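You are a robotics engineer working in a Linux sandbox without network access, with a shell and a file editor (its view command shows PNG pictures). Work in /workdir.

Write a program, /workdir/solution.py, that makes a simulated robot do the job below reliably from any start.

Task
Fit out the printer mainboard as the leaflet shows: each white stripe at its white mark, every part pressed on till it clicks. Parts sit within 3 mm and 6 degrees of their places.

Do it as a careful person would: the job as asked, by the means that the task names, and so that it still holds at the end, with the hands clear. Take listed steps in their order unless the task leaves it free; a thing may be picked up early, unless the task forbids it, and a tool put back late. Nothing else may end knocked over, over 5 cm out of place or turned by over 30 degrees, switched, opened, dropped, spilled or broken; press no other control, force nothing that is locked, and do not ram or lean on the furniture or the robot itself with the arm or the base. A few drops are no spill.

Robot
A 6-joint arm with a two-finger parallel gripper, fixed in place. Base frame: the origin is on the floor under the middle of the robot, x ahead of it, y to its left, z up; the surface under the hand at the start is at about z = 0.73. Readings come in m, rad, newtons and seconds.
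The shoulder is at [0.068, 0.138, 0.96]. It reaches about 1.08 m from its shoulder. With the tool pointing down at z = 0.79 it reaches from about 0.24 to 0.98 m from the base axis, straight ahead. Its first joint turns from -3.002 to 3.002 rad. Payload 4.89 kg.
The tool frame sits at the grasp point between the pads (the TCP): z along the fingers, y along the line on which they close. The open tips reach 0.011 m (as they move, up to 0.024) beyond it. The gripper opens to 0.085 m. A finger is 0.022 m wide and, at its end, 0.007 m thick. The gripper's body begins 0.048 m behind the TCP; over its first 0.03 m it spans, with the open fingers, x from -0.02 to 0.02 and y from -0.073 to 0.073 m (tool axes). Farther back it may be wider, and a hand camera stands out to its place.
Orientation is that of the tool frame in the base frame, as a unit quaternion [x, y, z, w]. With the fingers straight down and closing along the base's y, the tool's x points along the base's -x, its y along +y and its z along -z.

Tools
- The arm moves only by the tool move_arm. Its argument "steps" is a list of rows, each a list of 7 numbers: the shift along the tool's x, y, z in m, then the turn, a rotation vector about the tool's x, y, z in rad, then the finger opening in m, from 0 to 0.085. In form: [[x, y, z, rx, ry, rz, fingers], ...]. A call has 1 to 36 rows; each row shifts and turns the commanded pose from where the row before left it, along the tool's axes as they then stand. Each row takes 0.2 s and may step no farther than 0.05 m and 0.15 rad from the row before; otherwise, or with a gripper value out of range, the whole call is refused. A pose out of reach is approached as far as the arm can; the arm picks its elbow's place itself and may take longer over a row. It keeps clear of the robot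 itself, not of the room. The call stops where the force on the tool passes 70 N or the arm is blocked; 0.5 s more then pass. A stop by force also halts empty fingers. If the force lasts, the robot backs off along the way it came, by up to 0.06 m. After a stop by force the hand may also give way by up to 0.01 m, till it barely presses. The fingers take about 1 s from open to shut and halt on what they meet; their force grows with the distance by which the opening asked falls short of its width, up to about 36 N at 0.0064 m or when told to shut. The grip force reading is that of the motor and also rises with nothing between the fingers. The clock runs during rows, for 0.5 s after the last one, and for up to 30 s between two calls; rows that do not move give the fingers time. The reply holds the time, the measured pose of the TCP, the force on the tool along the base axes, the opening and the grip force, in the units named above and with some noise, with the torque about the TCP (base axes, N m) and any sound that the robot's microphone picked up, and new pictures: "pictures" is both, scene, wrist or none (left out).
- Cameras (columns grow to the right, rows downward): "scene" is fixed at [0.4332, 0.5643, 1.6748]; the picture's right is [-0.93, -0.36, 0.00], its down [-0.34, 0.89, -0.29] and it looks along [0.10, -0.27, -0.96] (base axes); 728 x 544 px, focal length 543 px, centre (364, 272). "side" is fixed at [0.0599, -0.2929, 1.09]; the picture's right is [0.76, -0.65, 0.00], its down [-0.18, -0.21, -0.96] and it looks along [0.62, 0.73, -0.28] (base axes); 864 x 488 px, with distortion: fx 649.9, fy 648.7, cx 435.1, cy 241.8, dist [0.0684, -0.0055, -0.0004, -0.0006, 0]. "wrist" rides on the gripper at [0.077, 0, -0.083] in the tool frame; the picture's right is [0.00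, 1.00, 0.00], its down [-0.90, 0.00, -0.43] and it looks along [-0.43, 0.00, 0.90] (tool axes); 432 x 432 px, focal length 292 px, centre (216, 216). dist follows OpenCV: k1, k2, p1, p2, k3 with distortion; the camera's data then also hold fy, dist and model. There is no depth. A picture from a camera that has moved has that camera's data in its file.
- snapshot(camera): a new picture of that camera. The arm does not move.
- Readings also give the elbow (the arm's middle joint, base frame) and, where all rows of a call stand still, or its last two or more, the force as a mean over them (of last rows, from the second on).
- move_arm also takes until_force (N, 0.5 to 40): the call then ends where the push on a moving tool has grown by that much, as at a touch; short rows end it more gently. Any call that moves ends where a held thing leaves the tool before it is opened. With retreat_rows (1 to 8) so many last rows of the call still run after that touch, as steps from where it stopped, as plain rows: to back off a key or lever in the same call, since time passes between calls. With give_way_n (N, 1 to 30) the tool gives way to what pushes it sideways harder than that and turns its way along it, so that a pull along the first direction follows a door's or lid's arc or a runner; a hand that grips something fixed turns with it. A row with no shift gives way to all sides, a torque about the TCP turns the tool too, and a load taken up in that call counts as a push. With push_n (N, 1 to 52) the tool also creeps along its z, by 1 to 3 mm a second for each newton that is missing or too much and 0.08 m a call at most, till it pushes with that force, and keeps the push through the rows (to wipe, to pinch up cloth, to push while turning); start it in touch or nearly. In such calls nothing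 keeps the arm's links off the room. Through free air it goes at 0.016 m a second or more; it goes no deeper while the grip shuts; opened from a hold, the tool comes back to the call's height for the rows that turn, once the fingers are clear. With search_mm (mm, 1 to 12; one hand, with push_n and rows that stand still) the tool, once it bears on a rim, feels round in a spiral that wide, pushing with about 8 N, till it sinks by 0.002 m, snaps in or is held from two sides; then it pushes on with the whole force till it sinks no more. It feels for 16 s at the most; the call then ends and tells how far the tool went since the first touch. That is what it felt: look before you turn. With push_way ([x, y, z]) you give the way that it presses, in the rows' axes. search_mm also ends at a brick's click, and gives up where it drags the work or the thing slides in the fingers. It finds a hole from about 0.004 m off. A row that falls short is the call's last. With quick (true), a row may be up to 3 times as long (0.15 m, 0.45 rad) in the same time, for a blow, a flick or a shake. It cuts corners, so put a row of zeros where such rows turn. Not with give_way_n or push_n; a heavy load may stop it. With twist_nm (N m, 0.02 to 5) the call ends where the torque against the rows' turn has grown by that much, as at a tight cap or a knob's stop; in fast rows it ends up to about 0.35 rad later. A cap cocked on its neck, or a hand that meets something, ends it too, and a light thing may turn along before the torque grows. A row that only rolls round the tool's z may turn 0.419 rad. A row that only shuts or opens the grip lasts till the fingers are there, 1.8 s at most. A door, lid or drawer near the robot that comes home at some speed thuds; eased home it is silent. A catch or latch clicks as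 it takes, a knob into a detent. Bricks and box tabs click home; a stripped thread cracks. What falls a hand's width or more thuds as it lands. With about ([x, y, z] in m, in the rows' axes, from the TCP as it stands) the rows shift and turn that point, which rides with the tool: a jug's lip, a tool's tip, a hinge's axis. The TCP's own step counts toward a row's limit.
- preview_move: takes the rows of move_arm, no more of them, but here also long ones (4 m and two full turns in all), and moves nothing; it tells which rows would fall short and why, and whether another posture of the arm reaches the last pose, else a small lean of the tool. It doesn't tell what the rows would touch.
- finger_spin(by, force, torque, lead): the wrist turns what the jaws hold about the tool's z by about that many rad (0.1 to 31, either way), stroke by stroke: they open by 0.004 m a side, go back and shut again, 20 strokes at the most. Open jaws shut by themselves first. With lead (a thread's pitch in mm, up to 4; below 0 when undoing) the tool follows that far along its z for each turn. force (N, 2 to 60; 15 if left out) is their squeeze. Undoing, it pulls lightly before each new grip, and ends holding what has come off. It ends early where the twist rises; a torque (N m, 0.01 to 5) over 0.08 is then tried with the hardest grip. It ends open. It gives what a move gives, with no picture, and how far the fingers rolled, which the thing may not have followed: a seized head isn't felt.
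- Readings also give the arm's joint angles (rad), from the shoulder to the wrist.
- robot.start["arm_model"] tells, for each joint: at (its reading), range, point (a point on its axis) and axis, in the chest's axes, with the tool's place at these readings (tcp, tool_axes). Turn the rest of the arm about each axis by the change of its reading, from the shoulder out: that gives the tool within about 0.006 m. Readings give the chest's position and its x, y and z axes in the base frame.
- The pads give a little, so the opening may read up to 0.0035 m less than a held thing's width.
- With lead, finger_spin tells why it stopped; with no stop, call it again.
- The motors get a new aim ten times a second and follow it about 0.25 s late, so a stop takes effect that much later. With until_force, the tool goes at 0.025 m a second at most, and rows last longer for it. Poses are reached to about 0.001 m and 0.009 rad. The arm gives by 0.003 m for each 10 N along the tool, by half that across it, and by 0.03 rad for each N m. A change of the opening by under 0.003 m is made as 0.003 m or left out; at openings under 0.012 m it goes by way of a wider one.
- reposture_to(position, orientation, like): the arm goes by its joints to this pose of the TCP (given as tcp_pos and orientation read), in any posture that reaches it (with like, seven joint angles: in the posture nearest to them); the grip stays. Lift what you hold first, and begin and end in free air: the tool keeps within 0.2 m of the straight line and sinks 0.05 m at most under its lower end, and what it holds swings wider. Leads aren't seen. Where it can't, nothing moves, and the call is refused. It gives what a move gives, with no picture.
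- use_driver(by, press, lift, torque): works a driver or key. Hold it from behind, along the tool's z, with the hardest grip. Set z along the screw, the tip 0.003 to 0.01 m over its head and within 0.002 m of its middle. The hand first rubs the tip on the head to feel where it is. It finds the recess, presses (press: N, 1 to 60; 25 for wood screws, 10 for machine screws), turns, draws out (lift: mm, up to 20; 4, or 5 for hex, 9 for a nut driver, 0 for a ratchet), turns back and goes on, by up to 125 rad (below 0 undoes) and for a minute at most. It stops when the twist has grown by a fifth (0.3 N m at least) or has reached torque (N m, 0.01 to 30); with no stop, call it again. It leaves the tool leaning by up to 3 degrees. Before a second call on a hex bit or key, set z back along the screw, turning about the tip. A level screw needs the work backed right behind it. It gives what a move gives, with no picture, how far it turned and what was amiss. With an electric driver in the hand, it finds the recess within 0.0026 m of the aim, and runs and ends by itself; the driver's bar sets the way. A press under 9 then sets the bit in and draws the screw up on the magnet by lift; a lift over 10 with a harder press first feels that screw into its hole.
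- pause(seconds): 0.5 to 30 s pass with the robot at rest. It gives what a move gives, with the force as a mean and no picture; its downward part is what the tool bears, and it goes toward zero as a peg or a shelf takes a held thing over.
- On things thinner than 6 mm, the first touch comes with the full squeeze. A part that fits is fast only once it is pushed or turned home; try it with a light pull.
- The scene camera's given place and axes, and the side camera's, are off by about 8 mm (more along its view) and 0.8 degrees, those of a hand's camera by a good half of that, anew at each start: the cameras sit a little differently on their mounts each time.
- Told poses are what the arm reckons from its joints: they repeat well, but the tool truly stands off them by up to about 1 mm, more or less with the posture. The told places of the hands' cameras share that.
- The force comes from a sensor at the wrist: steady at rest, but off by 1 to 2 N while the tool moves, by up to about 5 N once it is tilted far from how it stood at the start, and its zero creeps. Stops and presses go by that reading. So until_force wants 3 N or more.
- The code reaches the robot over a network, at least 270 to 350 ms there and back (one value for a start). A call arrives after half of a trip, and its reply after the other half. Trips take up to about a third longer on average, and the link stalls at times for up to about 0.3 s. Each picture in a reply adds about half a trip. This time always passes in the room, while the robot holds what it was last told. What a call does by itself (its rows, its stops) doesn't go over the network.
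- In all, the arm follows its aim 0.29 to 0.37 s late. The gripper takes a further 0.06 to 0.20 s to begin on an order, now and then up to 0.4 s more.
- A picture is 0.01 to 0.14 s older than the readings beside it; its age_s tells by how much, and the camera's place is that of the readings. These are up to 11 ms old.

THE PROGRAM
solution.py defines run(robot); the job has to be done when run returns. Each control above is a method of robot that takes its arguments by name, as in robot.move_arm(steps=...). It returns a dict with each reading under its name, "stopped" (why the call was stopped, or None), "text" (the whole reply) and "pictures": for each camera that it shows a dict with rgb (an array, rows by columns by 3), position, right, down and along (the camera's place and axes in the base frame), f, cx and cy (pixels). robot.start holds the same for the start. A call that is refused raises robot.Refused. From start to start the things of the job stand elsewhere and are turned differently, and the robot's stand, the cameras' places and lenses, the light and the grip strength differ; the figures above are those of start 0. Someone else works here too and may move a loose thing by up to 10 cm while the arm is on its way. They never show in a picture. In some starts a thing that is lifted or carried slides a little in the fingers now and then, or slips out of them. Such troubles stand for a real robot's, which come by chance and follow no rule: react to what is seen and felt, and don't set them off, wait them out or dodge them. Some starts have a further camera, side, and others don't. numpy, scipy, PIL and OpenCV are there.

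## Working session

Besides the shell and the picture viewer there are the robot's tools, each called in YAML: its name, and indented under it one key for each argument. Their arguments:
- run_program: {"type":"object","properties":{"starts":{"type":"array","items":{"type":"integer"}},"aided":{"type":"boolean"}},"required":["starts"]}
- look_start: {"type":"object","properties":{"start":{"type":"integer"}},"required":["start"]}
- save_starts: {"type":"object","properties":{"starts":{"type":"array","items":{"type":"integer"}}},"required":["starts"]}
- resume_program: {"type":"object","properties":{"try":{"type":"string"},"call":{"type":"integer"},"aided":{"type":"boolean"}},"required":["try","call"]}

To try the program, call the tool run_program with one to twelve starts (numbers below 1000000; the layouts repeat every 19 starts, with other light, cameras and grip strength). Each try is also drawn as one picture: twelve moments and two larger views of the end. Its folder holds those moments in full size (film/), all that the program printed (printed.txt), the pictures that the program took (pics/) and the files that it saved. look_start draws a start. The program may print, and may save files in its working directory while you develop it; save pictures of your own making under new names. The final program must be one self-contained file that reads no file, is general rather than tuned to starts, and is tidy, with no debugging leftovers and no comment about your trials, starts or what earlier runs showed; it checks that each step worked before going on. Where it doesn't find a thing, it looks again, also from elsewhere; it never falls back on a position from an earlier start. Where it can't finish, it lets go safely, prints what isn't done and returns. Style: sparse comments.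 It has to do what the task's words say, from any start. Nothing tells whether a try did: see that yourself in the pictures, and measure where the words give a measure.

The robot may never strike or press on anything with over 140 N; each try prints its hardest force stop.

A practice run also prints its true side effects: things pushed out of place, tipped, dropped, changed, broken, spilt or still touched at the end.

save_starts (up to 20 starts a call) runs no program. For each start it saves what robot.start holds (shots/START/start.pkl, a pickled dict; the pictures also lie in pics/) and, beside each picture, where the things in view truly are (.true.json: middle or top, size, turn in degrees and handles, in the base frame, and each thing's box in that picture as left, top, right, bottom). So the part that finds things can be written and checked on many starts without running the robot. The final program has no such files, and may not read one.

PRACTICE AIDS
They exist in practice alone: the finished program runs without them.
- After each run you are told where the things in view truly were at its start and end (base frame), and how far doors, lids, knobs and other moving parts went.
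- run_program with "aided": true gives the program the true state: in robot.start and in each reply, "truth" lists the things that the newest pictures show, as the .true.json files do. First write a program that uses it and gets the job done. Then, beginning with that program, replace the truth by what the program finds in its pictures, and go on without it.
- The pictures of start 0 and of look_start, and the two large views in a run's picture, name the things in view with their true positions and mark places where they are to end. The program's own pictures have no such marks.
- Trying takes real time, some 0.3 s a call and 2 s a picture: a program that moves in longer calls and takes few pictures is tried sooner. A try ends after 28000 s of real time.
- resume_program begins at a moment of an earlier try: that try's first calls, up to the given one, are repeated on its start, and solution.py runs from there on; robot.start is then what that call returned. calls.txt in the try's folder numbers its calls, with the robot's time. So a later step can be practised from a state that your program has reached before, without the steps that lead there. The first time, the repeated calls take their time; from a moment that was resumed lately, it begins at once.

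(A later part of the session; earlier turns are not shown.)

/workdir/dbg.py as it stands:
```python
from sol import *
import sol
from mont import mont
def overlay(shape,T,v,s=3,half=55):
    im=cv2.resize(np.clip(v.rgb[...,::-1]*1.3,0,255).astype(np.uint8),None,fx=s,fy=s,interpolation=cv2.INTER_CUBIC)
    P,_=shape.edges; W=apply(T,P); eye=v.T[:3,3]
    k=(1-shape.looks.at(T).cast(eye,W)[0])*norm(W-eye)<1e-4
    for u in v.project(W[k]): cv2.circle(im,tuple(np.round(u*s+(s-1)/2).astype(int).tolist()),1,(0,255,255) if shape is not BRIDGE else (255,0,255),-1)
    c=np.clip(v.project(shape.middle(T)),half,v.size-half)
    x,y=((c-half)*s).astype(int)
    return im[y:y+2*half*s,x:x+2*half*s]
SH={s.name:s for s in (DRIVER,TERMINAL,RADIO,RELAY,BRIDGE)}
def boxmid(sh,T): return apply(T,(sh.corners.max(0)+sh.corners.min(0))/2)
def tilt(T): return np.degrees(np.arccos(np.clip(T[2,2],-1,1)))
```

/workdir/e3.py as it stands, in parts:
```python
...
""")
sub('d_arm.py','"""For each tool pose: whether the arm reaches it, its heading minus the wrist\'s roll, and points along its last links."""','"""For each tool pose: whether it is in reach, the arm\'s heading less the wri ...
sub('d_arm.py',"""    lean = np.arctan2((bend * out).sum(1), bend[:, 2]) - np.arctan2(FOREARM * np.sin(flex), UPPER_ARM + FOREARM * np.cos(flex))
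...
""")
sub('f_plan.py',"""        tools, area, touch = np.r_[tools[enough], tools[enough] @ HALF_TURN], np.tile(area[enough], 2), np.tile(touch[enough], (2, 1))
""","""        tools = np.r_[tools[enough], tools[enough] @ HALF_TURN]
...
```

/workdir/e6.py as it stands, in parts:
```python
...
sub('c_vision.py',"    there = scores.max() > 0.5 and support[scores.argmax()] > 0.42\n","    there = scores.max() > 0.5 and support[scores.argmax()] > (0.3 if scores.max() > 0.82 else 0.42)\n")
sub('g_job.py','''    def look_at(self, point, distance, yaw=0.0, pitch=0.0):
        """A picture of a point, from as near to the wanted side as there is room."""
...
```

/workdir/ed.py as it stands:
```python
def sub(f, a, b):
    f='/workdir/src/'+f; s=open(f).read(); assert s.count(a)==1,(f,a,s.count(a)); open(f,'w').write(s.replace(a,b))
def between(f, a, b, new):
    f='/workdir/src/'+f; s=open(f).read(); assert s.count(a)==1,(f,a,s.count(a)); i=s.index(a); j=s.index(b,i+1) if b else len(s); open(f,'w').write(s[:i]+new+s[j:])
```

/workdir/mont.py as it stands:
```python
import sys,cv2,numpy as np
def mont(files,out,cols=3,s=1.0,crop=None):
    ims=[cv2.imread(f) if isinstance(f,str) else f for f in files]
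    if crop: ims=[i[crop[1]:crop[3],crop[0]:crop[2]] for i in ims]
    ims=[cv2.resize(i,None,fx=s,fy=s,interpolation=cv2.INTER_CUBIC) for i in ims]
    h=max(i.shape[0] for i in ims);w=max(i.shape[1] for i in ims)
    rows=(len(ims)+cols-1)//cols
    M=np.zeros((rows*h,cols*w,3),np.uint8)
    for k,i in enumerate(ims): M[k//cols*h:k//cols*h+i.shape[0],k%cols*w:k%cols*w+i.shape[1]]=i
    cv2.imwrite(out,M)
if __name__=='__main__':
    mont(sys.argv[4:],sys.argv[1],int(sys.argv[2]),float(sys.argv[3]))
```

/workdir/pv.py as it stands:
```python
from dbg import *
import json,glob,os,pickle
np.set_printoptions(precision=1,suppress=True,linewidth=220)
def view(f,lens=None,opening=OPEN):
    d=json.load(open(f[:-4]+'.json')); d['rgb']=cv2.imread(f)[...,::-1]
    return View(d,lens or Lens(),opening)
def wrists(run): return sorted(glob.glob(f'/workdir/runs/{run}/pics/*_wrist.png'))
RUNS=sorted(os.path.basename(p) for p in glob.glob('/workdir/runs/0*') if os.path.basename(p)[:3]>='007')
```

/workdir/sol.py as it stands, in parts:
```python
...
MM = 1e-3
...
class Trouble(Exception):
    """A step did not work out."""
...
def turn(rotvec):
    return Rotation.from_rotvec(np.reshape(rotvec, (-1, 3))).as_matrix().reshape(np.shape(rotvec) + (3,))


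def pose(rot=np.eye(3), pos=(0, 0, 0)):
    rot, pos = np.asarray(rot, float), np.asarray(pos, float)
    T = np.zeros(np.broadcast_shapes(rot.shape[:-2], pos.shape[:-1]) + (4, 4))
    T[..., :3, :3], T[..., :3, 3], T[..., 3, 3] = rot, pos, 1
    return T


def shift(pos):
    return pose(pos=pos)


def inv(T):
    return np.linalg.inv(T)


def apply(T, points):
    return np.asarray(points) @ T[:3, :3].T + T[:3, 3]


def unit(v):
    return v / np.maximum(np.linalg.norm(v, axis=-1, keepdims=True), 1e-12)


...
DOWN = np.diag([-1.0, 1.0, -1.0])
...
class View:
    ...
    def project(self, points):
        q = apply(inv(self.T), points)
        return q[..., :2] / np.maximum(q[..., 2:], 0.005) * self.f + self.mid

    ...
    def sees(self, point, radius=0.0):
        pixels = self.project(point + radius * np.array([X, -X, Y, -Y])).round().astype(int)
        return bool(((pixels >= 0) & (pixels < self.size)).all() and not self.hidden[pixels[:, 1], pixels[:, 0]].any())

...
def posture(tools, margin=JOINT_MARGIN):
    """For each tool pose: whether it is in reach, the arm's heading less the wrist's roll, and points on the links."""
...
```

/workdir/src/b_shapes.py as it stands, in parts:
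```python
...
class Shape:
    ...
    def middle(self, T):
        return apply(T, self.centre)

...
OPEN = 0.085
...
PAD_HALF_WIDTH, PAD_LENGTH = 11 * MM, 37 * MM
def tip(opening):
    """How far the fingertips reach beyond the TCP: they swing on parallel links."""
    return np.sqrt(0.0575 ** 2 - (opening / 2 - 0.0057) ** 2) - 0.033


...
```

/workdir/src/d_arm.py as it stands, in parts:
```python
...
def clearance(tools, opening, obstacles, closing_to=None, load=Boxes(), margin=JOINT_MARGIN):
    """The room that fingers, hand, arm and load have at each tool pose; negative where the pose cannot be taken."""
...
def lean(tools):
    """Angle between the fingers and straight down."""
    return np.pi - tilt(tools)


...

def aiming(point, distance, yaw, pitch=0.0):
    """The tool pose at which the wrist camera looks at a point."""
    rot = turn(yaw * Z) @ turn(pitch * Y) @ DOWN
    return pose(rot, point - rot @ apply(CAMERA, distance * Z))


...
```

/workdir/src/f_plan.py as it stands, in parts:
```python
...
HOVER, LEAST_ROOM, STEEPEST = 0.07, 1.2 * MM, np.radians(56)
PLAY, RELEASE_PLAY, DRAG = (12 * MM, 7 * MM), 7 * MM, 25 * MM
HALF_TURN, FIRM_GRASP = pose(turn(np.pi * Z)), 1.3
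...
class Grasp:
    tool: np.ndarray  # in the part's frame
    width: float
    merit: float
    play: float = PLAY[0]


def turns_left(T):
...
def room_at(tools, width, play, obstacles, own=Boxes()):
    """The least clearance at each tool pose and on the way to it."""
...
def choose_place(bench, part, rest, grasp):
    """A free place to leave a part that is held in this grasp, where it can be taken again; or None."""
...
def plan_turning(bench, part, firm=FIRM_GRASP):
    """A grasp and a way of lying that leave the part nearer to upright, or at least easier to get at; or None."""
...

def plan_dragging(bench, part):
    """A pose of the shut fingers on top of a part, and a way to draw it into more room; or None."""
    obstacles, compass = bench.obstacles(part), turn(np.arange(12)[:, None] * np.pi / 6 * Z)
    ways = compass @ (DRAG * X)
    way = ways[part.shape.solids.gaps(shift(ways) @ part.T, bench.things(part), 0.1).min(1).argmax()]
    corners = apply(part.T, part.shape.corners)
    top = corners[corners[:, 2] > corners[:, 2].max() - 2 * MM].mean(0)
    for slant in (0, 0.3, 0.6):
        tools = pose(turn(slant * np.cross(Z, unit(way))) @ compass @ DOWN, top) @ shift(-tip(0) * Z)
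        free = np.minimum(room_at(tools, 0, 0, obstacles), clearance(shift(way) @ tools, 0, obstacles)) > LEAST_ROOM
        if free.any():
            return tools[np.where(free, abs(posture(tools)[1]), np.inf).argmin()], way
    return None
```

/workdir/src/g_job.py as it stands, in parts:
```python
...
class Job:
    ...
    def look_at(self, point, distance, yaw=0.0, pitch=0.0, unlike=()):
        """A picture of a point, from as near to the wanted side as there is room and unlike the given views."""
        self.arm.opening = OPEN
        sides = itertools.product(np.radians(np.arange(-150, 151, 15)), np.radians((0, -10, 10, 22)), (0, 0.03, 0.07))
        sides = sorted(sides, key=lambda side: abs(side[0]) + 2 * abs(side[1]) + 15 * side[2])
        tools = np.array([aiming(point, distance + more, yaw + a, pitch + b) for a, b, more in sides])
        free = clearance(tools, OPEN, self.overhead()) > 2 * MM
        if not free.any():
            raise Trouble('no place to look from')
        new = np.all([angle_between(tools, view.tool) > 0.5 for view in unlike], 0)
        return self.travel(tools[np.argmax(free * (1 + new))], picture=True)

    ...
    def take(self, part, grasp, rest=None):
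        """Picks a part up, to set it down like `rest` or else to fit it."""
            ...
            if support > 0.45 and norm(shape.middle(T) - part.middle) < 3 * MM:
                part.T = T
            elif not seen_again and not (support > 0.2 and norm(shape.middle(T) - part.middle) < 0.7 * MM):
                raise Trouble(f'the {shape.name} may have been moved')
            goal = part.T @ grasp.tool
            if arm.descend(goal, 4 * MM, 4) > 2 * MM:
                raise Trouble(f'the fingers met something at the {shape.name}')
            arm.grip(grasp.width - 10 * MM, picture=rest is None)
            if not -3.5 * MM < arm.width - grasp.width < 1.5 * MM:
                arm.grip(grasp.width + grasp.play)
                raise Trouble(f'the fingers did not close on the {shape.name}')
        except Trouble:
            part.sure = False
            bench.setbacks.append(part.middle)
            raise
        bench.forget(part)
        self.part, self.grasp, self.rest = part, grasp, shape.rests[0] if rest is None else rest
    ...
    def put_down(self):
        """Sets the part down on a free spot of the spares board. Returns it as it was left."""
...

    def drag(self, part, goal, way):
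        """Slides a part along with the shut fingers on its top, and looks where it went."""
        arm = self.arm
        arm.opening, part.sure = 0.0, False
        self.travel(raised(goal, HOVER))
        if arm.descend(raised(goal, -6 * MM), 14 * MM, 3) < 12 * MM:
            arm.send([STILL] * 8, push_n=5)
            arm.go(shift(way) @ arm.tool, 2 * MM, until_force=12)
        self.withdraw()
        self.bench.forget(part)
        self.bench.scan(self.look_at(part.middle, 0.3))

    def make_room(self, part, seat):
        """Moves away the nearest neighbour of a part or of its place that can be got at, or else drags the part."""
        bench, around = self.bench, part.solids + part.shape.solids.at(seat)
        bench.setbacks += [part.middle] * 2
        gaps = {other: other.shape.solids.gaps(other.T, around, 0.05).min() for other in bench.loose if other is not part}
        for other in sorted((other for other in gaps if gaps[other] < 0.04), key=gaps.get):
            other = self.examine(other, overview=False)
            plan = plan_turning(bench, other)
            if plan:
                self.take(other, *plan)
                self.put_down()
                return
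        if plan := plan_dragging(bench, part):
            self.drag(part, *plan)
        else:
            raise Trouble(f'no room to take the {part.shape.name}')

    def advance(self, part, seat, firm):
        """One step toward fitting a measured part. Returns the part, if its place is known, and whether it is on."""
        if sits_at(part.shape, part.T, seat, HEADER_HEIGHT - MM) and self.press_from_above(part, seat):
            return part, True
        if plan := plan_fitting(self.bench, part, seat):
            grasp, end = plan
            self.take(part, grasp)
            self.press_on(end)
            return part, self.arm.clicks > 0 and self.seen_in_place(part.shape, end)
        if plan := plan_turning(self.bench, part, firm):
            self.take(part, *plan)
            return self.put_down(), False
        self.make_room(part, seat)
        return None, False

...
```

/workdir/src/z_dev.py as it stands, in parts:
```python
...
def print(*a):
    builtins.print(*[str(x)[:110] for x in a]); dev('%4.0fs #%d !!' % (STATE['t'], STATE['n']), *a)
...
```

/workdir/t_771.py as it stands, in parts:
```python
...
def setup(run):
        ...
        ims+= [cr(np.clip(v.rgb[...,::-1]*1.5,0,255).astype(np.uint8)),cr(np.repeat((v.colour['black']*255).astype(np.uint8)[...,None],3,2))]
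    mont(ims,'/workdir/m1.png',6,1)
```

```bash
cd /workdir && cat > t_950.py <<'E'
from t_771 import *
run='021_start950641'
fs=wrists(run); print(len(fs)); lens,b=setup(run)
tg=np.array([0.908,0.568,0.739]); ims=[]
for f in fs[9:]:
    v=view(f,lens)
    if v.sees(tg,0.005):
        im=cv2.imread(f); cv2.putText(im,os.path.basename(f)[:3],(5,25),0,0.8,(0,0,255),2); cv2.circle(im,tuple(v.project(tg).astype(int).tolist()),25,(0,255,255),1); ims.append(im)
print(len(ims)); mont(ims[-8:],'/workdir/m1.png',4,0.85)
print(b.leaflet.frames.round(3).tolist(),b.leaflet.halves)
E
python3 t_950.py
```

```text
95
47
[[[-0.007, 0.491, -0.871, 1.071], [-1.0, -0.004, 0.006, 0.344], [0.0, 0.871, 0.491, 0.837], [0.0, 0.0, 0.0, 1.0]]] [[0.2 0.2 0.1]]
```

View /workdir/m1.png

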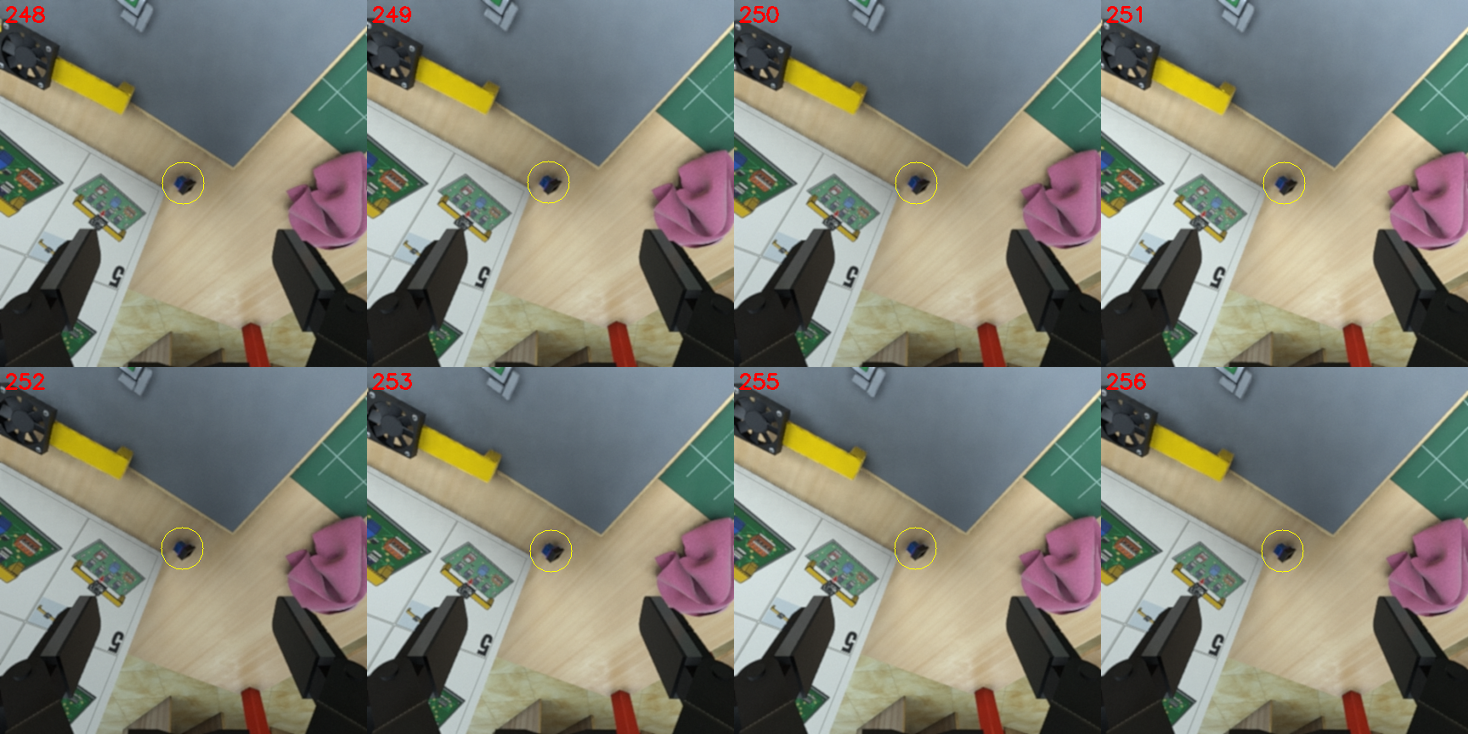

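View /workdir/runs/021_start950641/film.png

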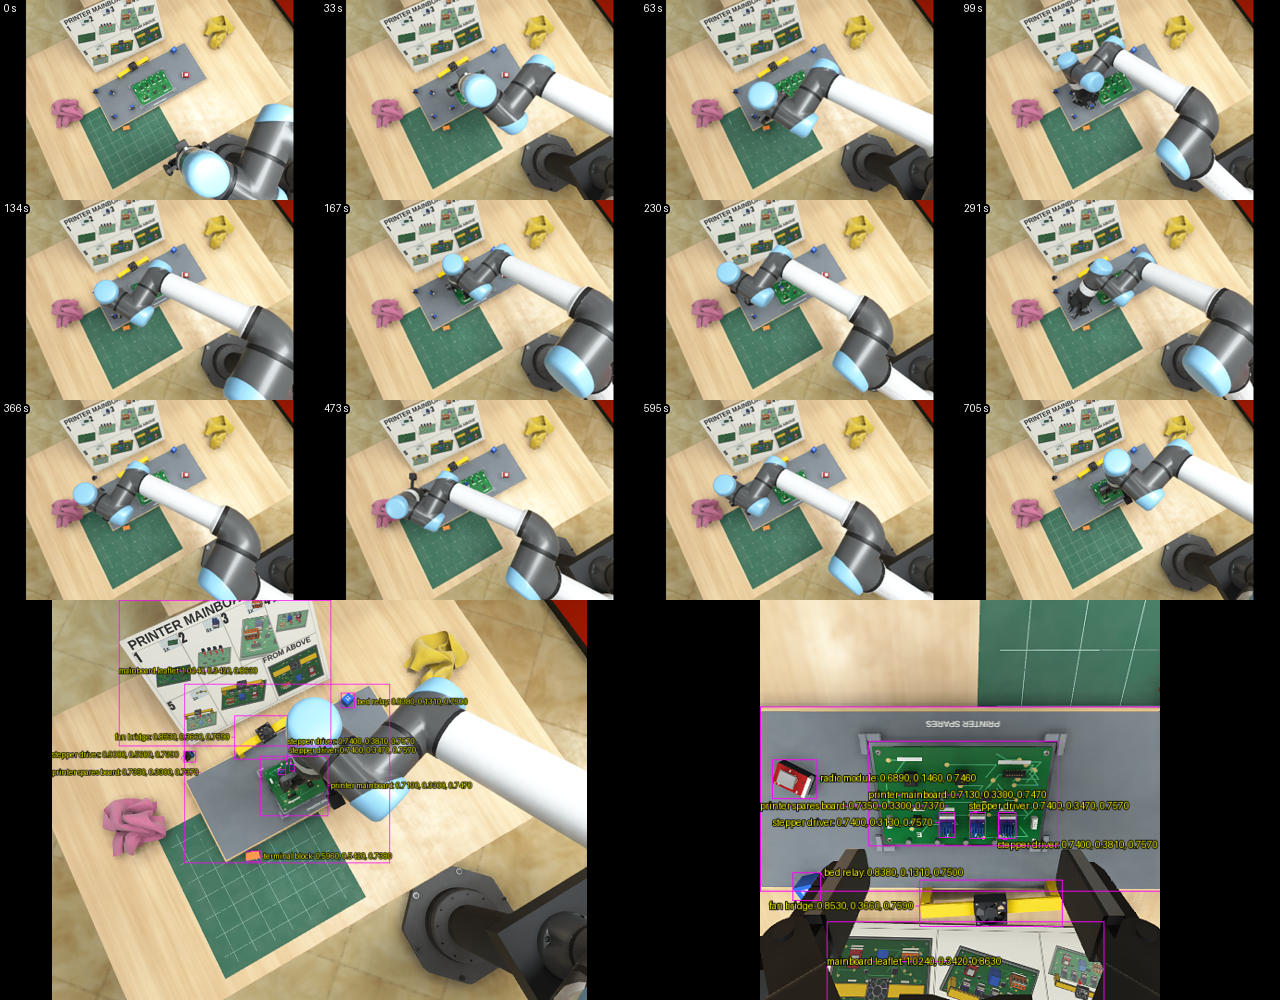

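```bash
cd /workdir && cat > t_reach.py <<'E'
from pv import *
out=unit(np.array([0.908,0.568,0]))
for lean_ in (0,10,20,30,40,50,56):
    rot=turn(np.radians(lean_)*np.cross(out,Z))@turn(np.arctan2(out[1],out[0])*Z)@DOWN
    best=[]
    for m in (0.2,0.05):
        rs=[r for r in np.arange(0.9,1.3,0.005) if all(posture(pose(rot,out*r+z*Z)@shift(-0.024*Z),m)[0][0] for z in (0.735,0.805))]
        best.append(round(float(max(rs)),3))
    print(lean_,best)
E
python3 t_reach.py; cat > t_333.py <<'E'
from t_771 import *
run='021_start333208'; fs=wrists(run); print(len(fs)); ims=[]
for f in fs[26:74]:
    im=cv2.imread(f); cv2.putText(im,os.path.basename(f)[:3],(5,35),0,1.2,(0,0,255),3); ims.append(im)
mont(ims,'/workdir/m1.png',8,0.42)
E
python3 t_333.py
```

```text
0 [0.945, 0.96]
10 [0.995, 1.005]
20 [1.035, 1.05]
30 [1.075, 1.085]
40 [1.1, 1.11]
50 [1.11, 1.125]
56 [1.115, 1.125]
105
```

View /workdir/m1.png

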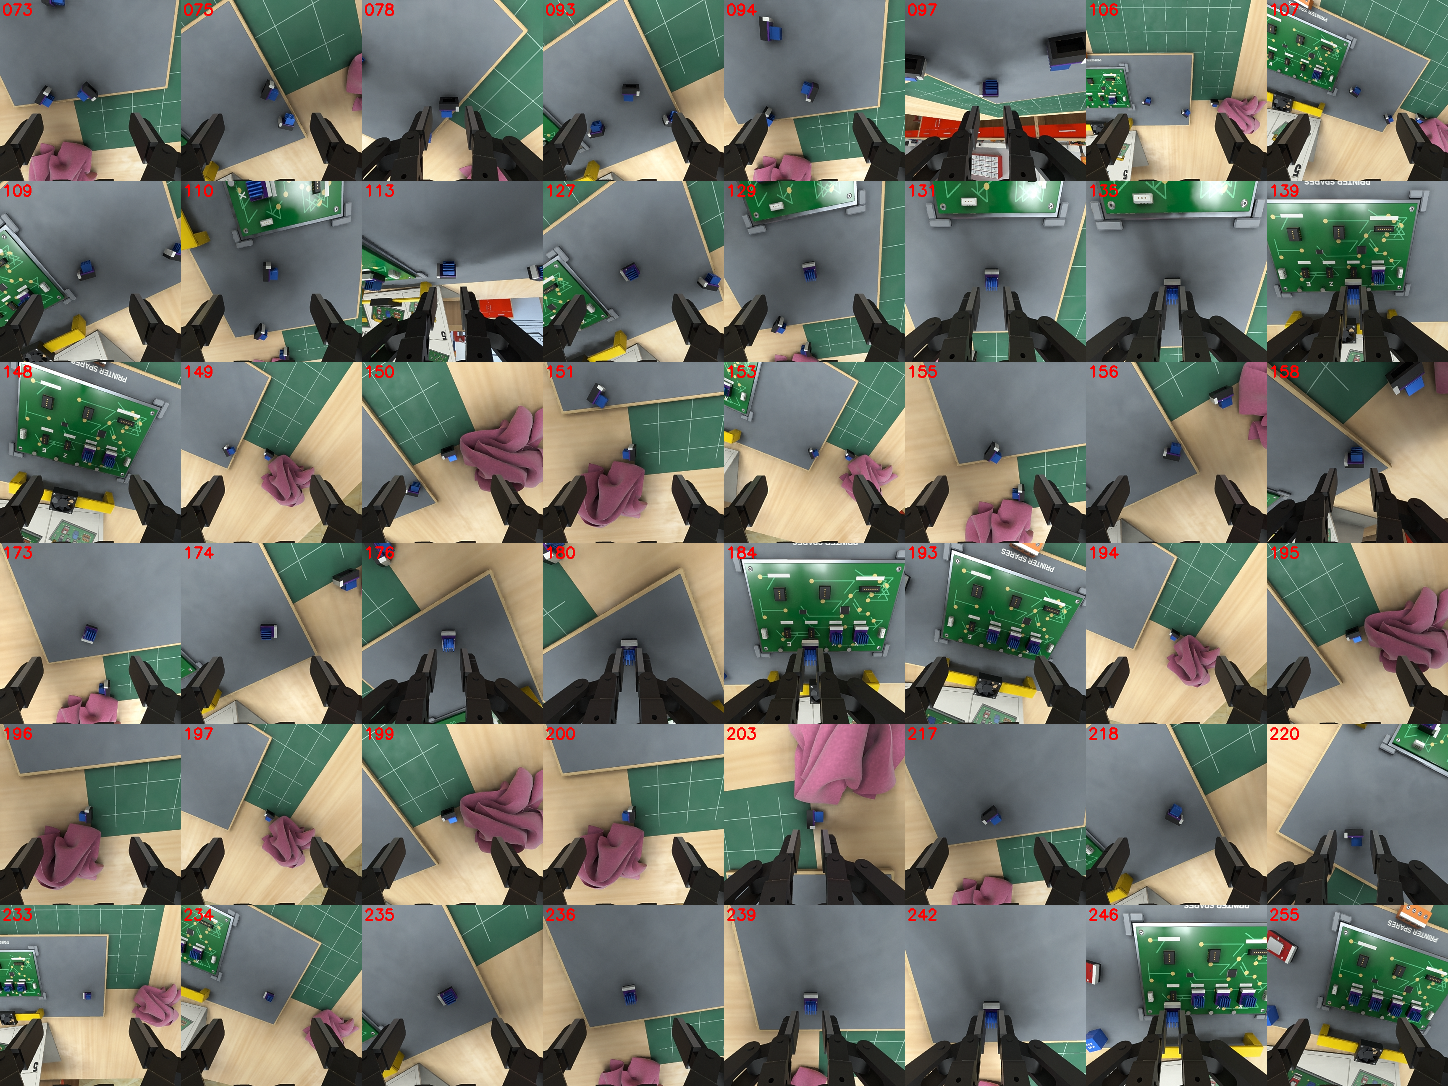

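```bash
cd /workdir && python3 - <<'E'
from ed import *
between('f_plan.py','def plan_dragging(',None,'''def plan_fetching(bench, part):
    """A rough grasp across a part from any side that has room, and the way it lies; or None."""
    shape, obstacles, options = part.shape, bench.obstacles(part), []
    corners = apply(part.T, shape.corners)
    floor = corners[:, 2].min()
    slants = np.radians(np.arange(-50, 51, 10))[:, None]
    for heading in turn(np.radians(np.arange(0, 360, 15))[:, None] * Z):
        across = (corners - part.middle) @ heading[:, 1]
        centre = part.middle + heading[:, 1] * (across.min() + across.max()) / 2
        tips = np.r_[centre[:2], floor + 3 * MM] + PAD_HALF_WIDTH * abs(np.sin(slants)) * Z
        tools = pose(heading @ turn(slants * Y) @ DOWN, tips) @ shift(-tip(THINNEST) * Z)
        slack = np.ptp(across) - THINNEST
        if THINNEST + slack + PLAY[1] < OPEN:
            free = room_at(tools, THINNEST, slack + PLAY[1], obstacles, part.solids) > LEAST_ROOM
            options += [Grasp(inv(part.T) @ tool, THINNEST, -lean(tool) - slack / 0.02, slack + PLAY[1], slack)
                        for tool in tools[free]]
    rest = shift(-np.r_[part.middle[:2], floor]) @ part.T
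    for grasp in sorted(options, key=lambda grasp: -grasp.merit)[:6]:
        if choose_place(bench, part, rest, grasp) is not None:
            return grasp, rest
    return None


''')
sub('f_plan.py',"PLAY, RELEASE_PLAY, DRAG = (12 * MM, 7 * MM), 7 * MM, 25 * MM","PLAY, RELEASE_PLAY, THINNEST = (12 * MM, 7 * MM), 7 * MM, 10 * MM")
sub('f_plan.py',"    play: float = PLAY[0]\n","    play: float = PLAY[0]\n    slack: float = 0.0  # how much wider the part may turn out\n")
between('g_job.py','    def drag(','    def make_room(','')
sub('g_job.py','that can be got at, or else drags the part."""','that can be got at, or else the part itself."""')
between('g_job.py','''            plan = plan_turning(bench, other)
''','    def advance(','''            if plan := plan_turning(bench, other):
                self.take(other, *plan)
                break
        else:
            if not (plan := plan_fetching(bench, part)):
                raise Trouble(f'no room to take the {part.shape.name}')
            self.take(part, *plan)
        self.put_down()

''')
sub('g_job.py','arm.width - grasp.width < 1.5 * MM:','arm.width - grasp.width < grasp.slack + 1.5 * MM:')
sub('d_arm.py','''def aiming(point, distance, yaw, pitch=0.0):
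    """The tool pose at which the wrist camera looks at a point."""
    rot = turn(yaw * Z) @ turn(pitch * Y) @ DOWN
''','''def aiming(point, distance, yaw, pitch, outward):
    """The tool pose at which the wrist camera looks at a point. Leaning outward adds to the reach."""
    rot = turn(outward * unit(np.cross(point, Z))) @ turn(yaw * Z) @ turn(pitch * Y) @ DOWN
''')
between('g_job.py','        sides = itertools.product(','        free = clearance(tools, OPEN','''        sides = itertools.product(*map(np.radians, (range(-150, 151, 15), (0, -10, 10, 22), (0, 20, 35))), (0, 0.03, 0.07))
        sides = sorted(sides, key=lambda side: np.abs(side) @ (1, 2, 6, 15))
        tools = np.array([aiming(point, distance + more, yaw + a, pitch + b, c) for a, b, c, more in sides])
''')
E
grep -n "aiming(" src/*.py; python3 build.py; sed -n '/def make_room/,/def advance/p' src/g_job.py; sed -n '/^def next_grasps/,/^def choose/p' src/f_plan.py; sed -n 1,117p src/b_shapes.py
```

```text
src/d_arm.py:66:def aiming(point, distance, yaw, pitch, outward):
src/g_job.py:55:        tools = np.array([aiming(point, distance + more, yaw + a, pitch + b, c) for a, b, c, more in sides])
    def make_room(self, part, seat):
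        """Moves away the nearest neighbour of a part or of its place that can be got at, or else the part itself."""
        bench, around = self.bench, part.solids + part.shape.solids.at(seat)
        bench.setbacks += [part.middle] * 2
        gaps = {other: other.shape.solids.gaps(other.T, around, 0.05).min() for other in bench.loose if other is not part}
        for other in sorted((other for other in gaps if gaps[other] < 0.04), key=gaps.get):
            other = self.examine(other, overview=False)
            if plan := plan_turning(bench, other):
                self.take(other, *plan)
                break
        else:
            if not (plan := plan_fetching(bench, part)):
                raise Trouble(f'no room to take the {part.shape.name}')
            self.take(part, *plan)
        self.put_down()

    def advance(self, part, seat, firm):
def next_grasps(shape, rest):
    """Some good ways to go on with a part that lies like `rest`."""
    left = turns_left(rest)
    ends = [T for T in shape.rests if turns_left(T) == max(left - 1, 0)]
    best = sorted((grasp for end in ends for grasp in grasps(shape, rest, end, not left)), key=lambda grasp: -grasp.merit)
    return [grasp for grasp in best[:200:10] if grasp.merit > best[0].merit - 0.15]


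def choose_place(bench, part, rest, grasp):
# ---------------------------------------------------------------- shapes of the things (mm)

DIRECTIONS = sphere_points(300)


class Shape:
    """A thing made of boxes. Its origin is the middle of its underside; a stripe lies toward -y."""

    def __init__(self, name, looks, solids, grips=1, symmetric=False, grain=2.0):
        self.name, self.symmetric, self.grain = name, symmetric, grain * MM
        self.looks, self.colours = Boxes.from_mm(looks), np.array([row[6] for row in looks])
        self.solids, self.grips = Boxes.from_mm(solids), grips
        self.corners = self.solids.corners().reshape(-1, 3)
        self.centre = np.average(self.solids.frames[:, :3, 3], 0, self.solids.halves.prod(1))
        self.radius = norm(self.corners - self.centre).max()

    def middle(self, T):
        return apply(T, self.centre)

    @cached_property
    def skin(self):
        """Surface points, their colours, and the area that each shows toward each of DIRECTIONS."""
        points, normals, areas, colours = [], [], [], []
        for frame, half, colour in zip(self.looks.frames, self.looks.halves, self.colours):
            for axis, side in itertools.product(range(3), (-1, 1)):
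                counts = np.maximum(np.round(2 * half / self.grain), 1).astype(int)
                counts[axis] = 1
                grid = np.stack(np.meshgrid(*[(np.arange(n) + 0.5) / n * 2 - 1 for n in counts]), -1).reshape(-1, 3)
                grid[:, axis] = side
                points.append(apply(frame, grid * half))
                normals += [np.eye(3)[axis] * side] * len(grid)
                areas += [4 * half.prod() / half[axis] / len(grid)] * len(grid)
                colours += [colour] * len(grid)
        points, normals, areas, colours = np.vstack(points), np.array(normals), np.array(areas), np.array(colours)
        keep = (self.looks.distance(points + normals * 0.02 * MM) > 0) & (areas > 0.2 * self.grain ** 2)
        points, normals, areas, colours = points[keep], normals[keep], areas[keep], colours[keep]
        shown = np.maximum(DIRECTIONS @ normals.T, 0) * areas
        for row, way in zip(shown, DIRECTIONS):
            front = row > 0
            row[front] *= self.looks.cast(way * 10, points[front])[0] > 1 - 0.1 * MM / 10
        return points, np.array([SHADES.index(c) for c in colours]), shown.astype(np.float32)

    @cached_property
    def edges(self):
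        """Points along the edges of the boxes, with the edges' directions."""
        points, ways = [], []
        for frame, half in zip(self.looks.frames, self.looks.halves):
            for axis, a, b in itertools.product(range(3), (-1, 1), (-1, 1)):
                reach = half[axis] - 0.8 * MM
                if reach > 0:
                    for t in np.linspace(-reach, reach, 2 + int(3 * reach / self.grain)):
                        point = np.roll([0, a, b], axis) * half + np.eye(3)[axis] * t
                        points.append(apply(frame, point))
                        ways.append(np.eye(3)[axis])
        return np.array(points), np.array(ways)

    @cached_property
    def rests(self):
        """Poses in which it lies still on the plane z = 0, the upright one first."""
        hull = ConvexHull(self.corners)
        found = []
        for *normal, offset in sorted(np.unique(hull.equations.round(6), axis=0), key=lambda e: e[2]):
            T = pose(turn(swing(np.array(normal), -Z)), -offset * Z)
            T[:2, 3] -= self.middle(T)[:2]
            corners = apply(T, self.corners)
            foot = ConvexHull(corners[corners[:, 2] < 0.05 * MM, :2])
            if foot.equations[:, 2].max() < -0.03 * MM and self.middle(T)[2] < 30 * MM + self.corners[:, 2].max() / 2:
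                found.append(T)
        return found


def block(x, y, half_x, half_y, z0, z1, *colour):
    return (x - half_x, x + half_x, y - half_y, y + half_y, z0, z1, *colour)


DRIVER = Shape('stepper driver',
               looks=[block(0, 0, 8.5, 11.5, 0, 8.1, 'black'), block(0, 0, 8.5, 11.5, 8.1, 9.7, 'purple'),
                      block(0, 3, 6.4, 6.4, 9.7, 20.6, 'blue'), (-8.7, 8.7, -11.7, -7.9, 3.9, 10.5, 'white')],
               solids=[block(0, 0, 8.5, 11.5, 0, 9.7), block(0, 3, 6.4, 6.4, 9.7, 20.6)], grips=2)
SCREWS = (-12, -4, 4, 12)
TERMINAL = Shape('terminal block',
                 looks=[block(0, 0, 17, 8, 0, 19, 'orange'), (-17.2, 17.2, -8.4, -4.7, 15.6, 19.4, 'white'),
                        block(0, 0, 12, 3.5, -0.1, 0, 'hollow')]
                 + [block(x, 2, 2, 2, 19, 19.8, 'screw') for x in SCREWS]
                 + [block(x, -8, 2.5, 0.1, 8, 13, 'port') for x in SCREWS],
                 solids=[block(0, 0, 17, 8, 0, 19)])
RADIO = Shape('radio module',
              looks=[block(0, 0, 13, 18, 0, 10, 'black'), block(0, 0, 13, 18, 10, 11.6, 'red'),
                     block(0, 4, 8, 8.5, 11.6, 14.6, 'metal'), (-13.2, 13.2, -18.4, -14.5, 5.2, 12.3, 'white')],
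              solids=[block(0, 0, 13, 18, 0, 11.6), block(0, 4, 8, 8.5, 11.6, 14.6)], grain=2.5)
RELAY = Shape('bed relay',
              looks=[block(0, 0, 11, 13, 0, 23, 'blue'), block(0, 0, 6, 5.5, 23, 23.1, 'print'),
                     block(0, 0, 7, 8, -0.1, 0, 'hollow')],
              solids=[block(0, 0, 11, 13, 0, 23)], symmetric=True, grain=2.5)
BRIDGE_BOXES = [block(0, 0, 20, 20, 28, 41, 'black')] + [
    box for side in (-1, 1) for box in (block(side * 54.75, 0, 34.75, 11, 29, 32, 'yellow'),
                                        block(side * 83, 0, 6.5, 11, 0, 29, 'yellow'))]
BRIDGE = Shape('fan bridge', looks=BRIDGE_BOXES, solids=BRIDGE_BOXES, symmetric=True, grain=4.5)

# The leaflet's steps in their order, with each part's place on the mainboard.
PLACES = [(DRIVER, x, 26.9) for x in (-51, -17, 17, 51)] + [
    (TERMINAL, -55, -32.1), (RADIO, 55, -26.1), (RELAY, 0, -28.1), (BRIDGE, 0, 27)]
HEADER_HEIGHT = 6 * MM
HEADERS = [block(x, 26.9, 4.3, 7.3, 0, 5.7, 'black') for x in (-51, -17, 17, 51)] + [
    block(-55, -32.1, 12, 3.5, 0, 5.7, 'black'), block(55, -26.1, 7, 8, 0, 5.7, 'black'),
    block(0, -28.1, 7, 8, 0, 5.7, 'black')] + [block(x, 27, 3.3, 7.3, 0, 5.7, 'white') for x in (-83, 83)]
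MARKS = [block(x, 12, 8.5, 2, 0, 0.2, 'white') for x in (-51, -17, 17, 51)] + [
    block(-55, -44.1, 17, 2, 0, 0.2, 'white'), block(55, -47.1, 13, 2, 0, 0.2, 'white')]
CAPACITORS = [block(x, 54.5, 3.3, 3.3, 0, 8) for x in (-40, -5, 29, 64)]
CHIPS = [block(-28, -5, 6.5, 6, 0, 2), block(28, -3, 5, 3.5, 0, 2)]
BRACKETS = [block(a * 94, b * 62, 12, 12, -8, -0.5) for a in (-1, 1) for b in (-1, 1)]
MAINBOARD = Shape('mainboard', looks=[block(0, 0, 93, 60, -0.2, 0, 'green')] + HEADERS + MARKS,
                  solids=[block(0, 0, 98, 65, -8, 0)] + HEADERS + CAPACITORS + CHIPS + BRACKETS, grain=3.5)
FITTINGS = Shape('headers and marks', looks=HEADERS + MARKS, solids=HEADERS, grain=2.5)
# What the mainboard stands on, in its frame.
SPARES_TOP, TABLE_TOP = -8 * MM, -17 * MM
SPARES = Boxes.from_mm([block(0, 22, 280, 120, -40, SPARES_TOP / MM)])
```

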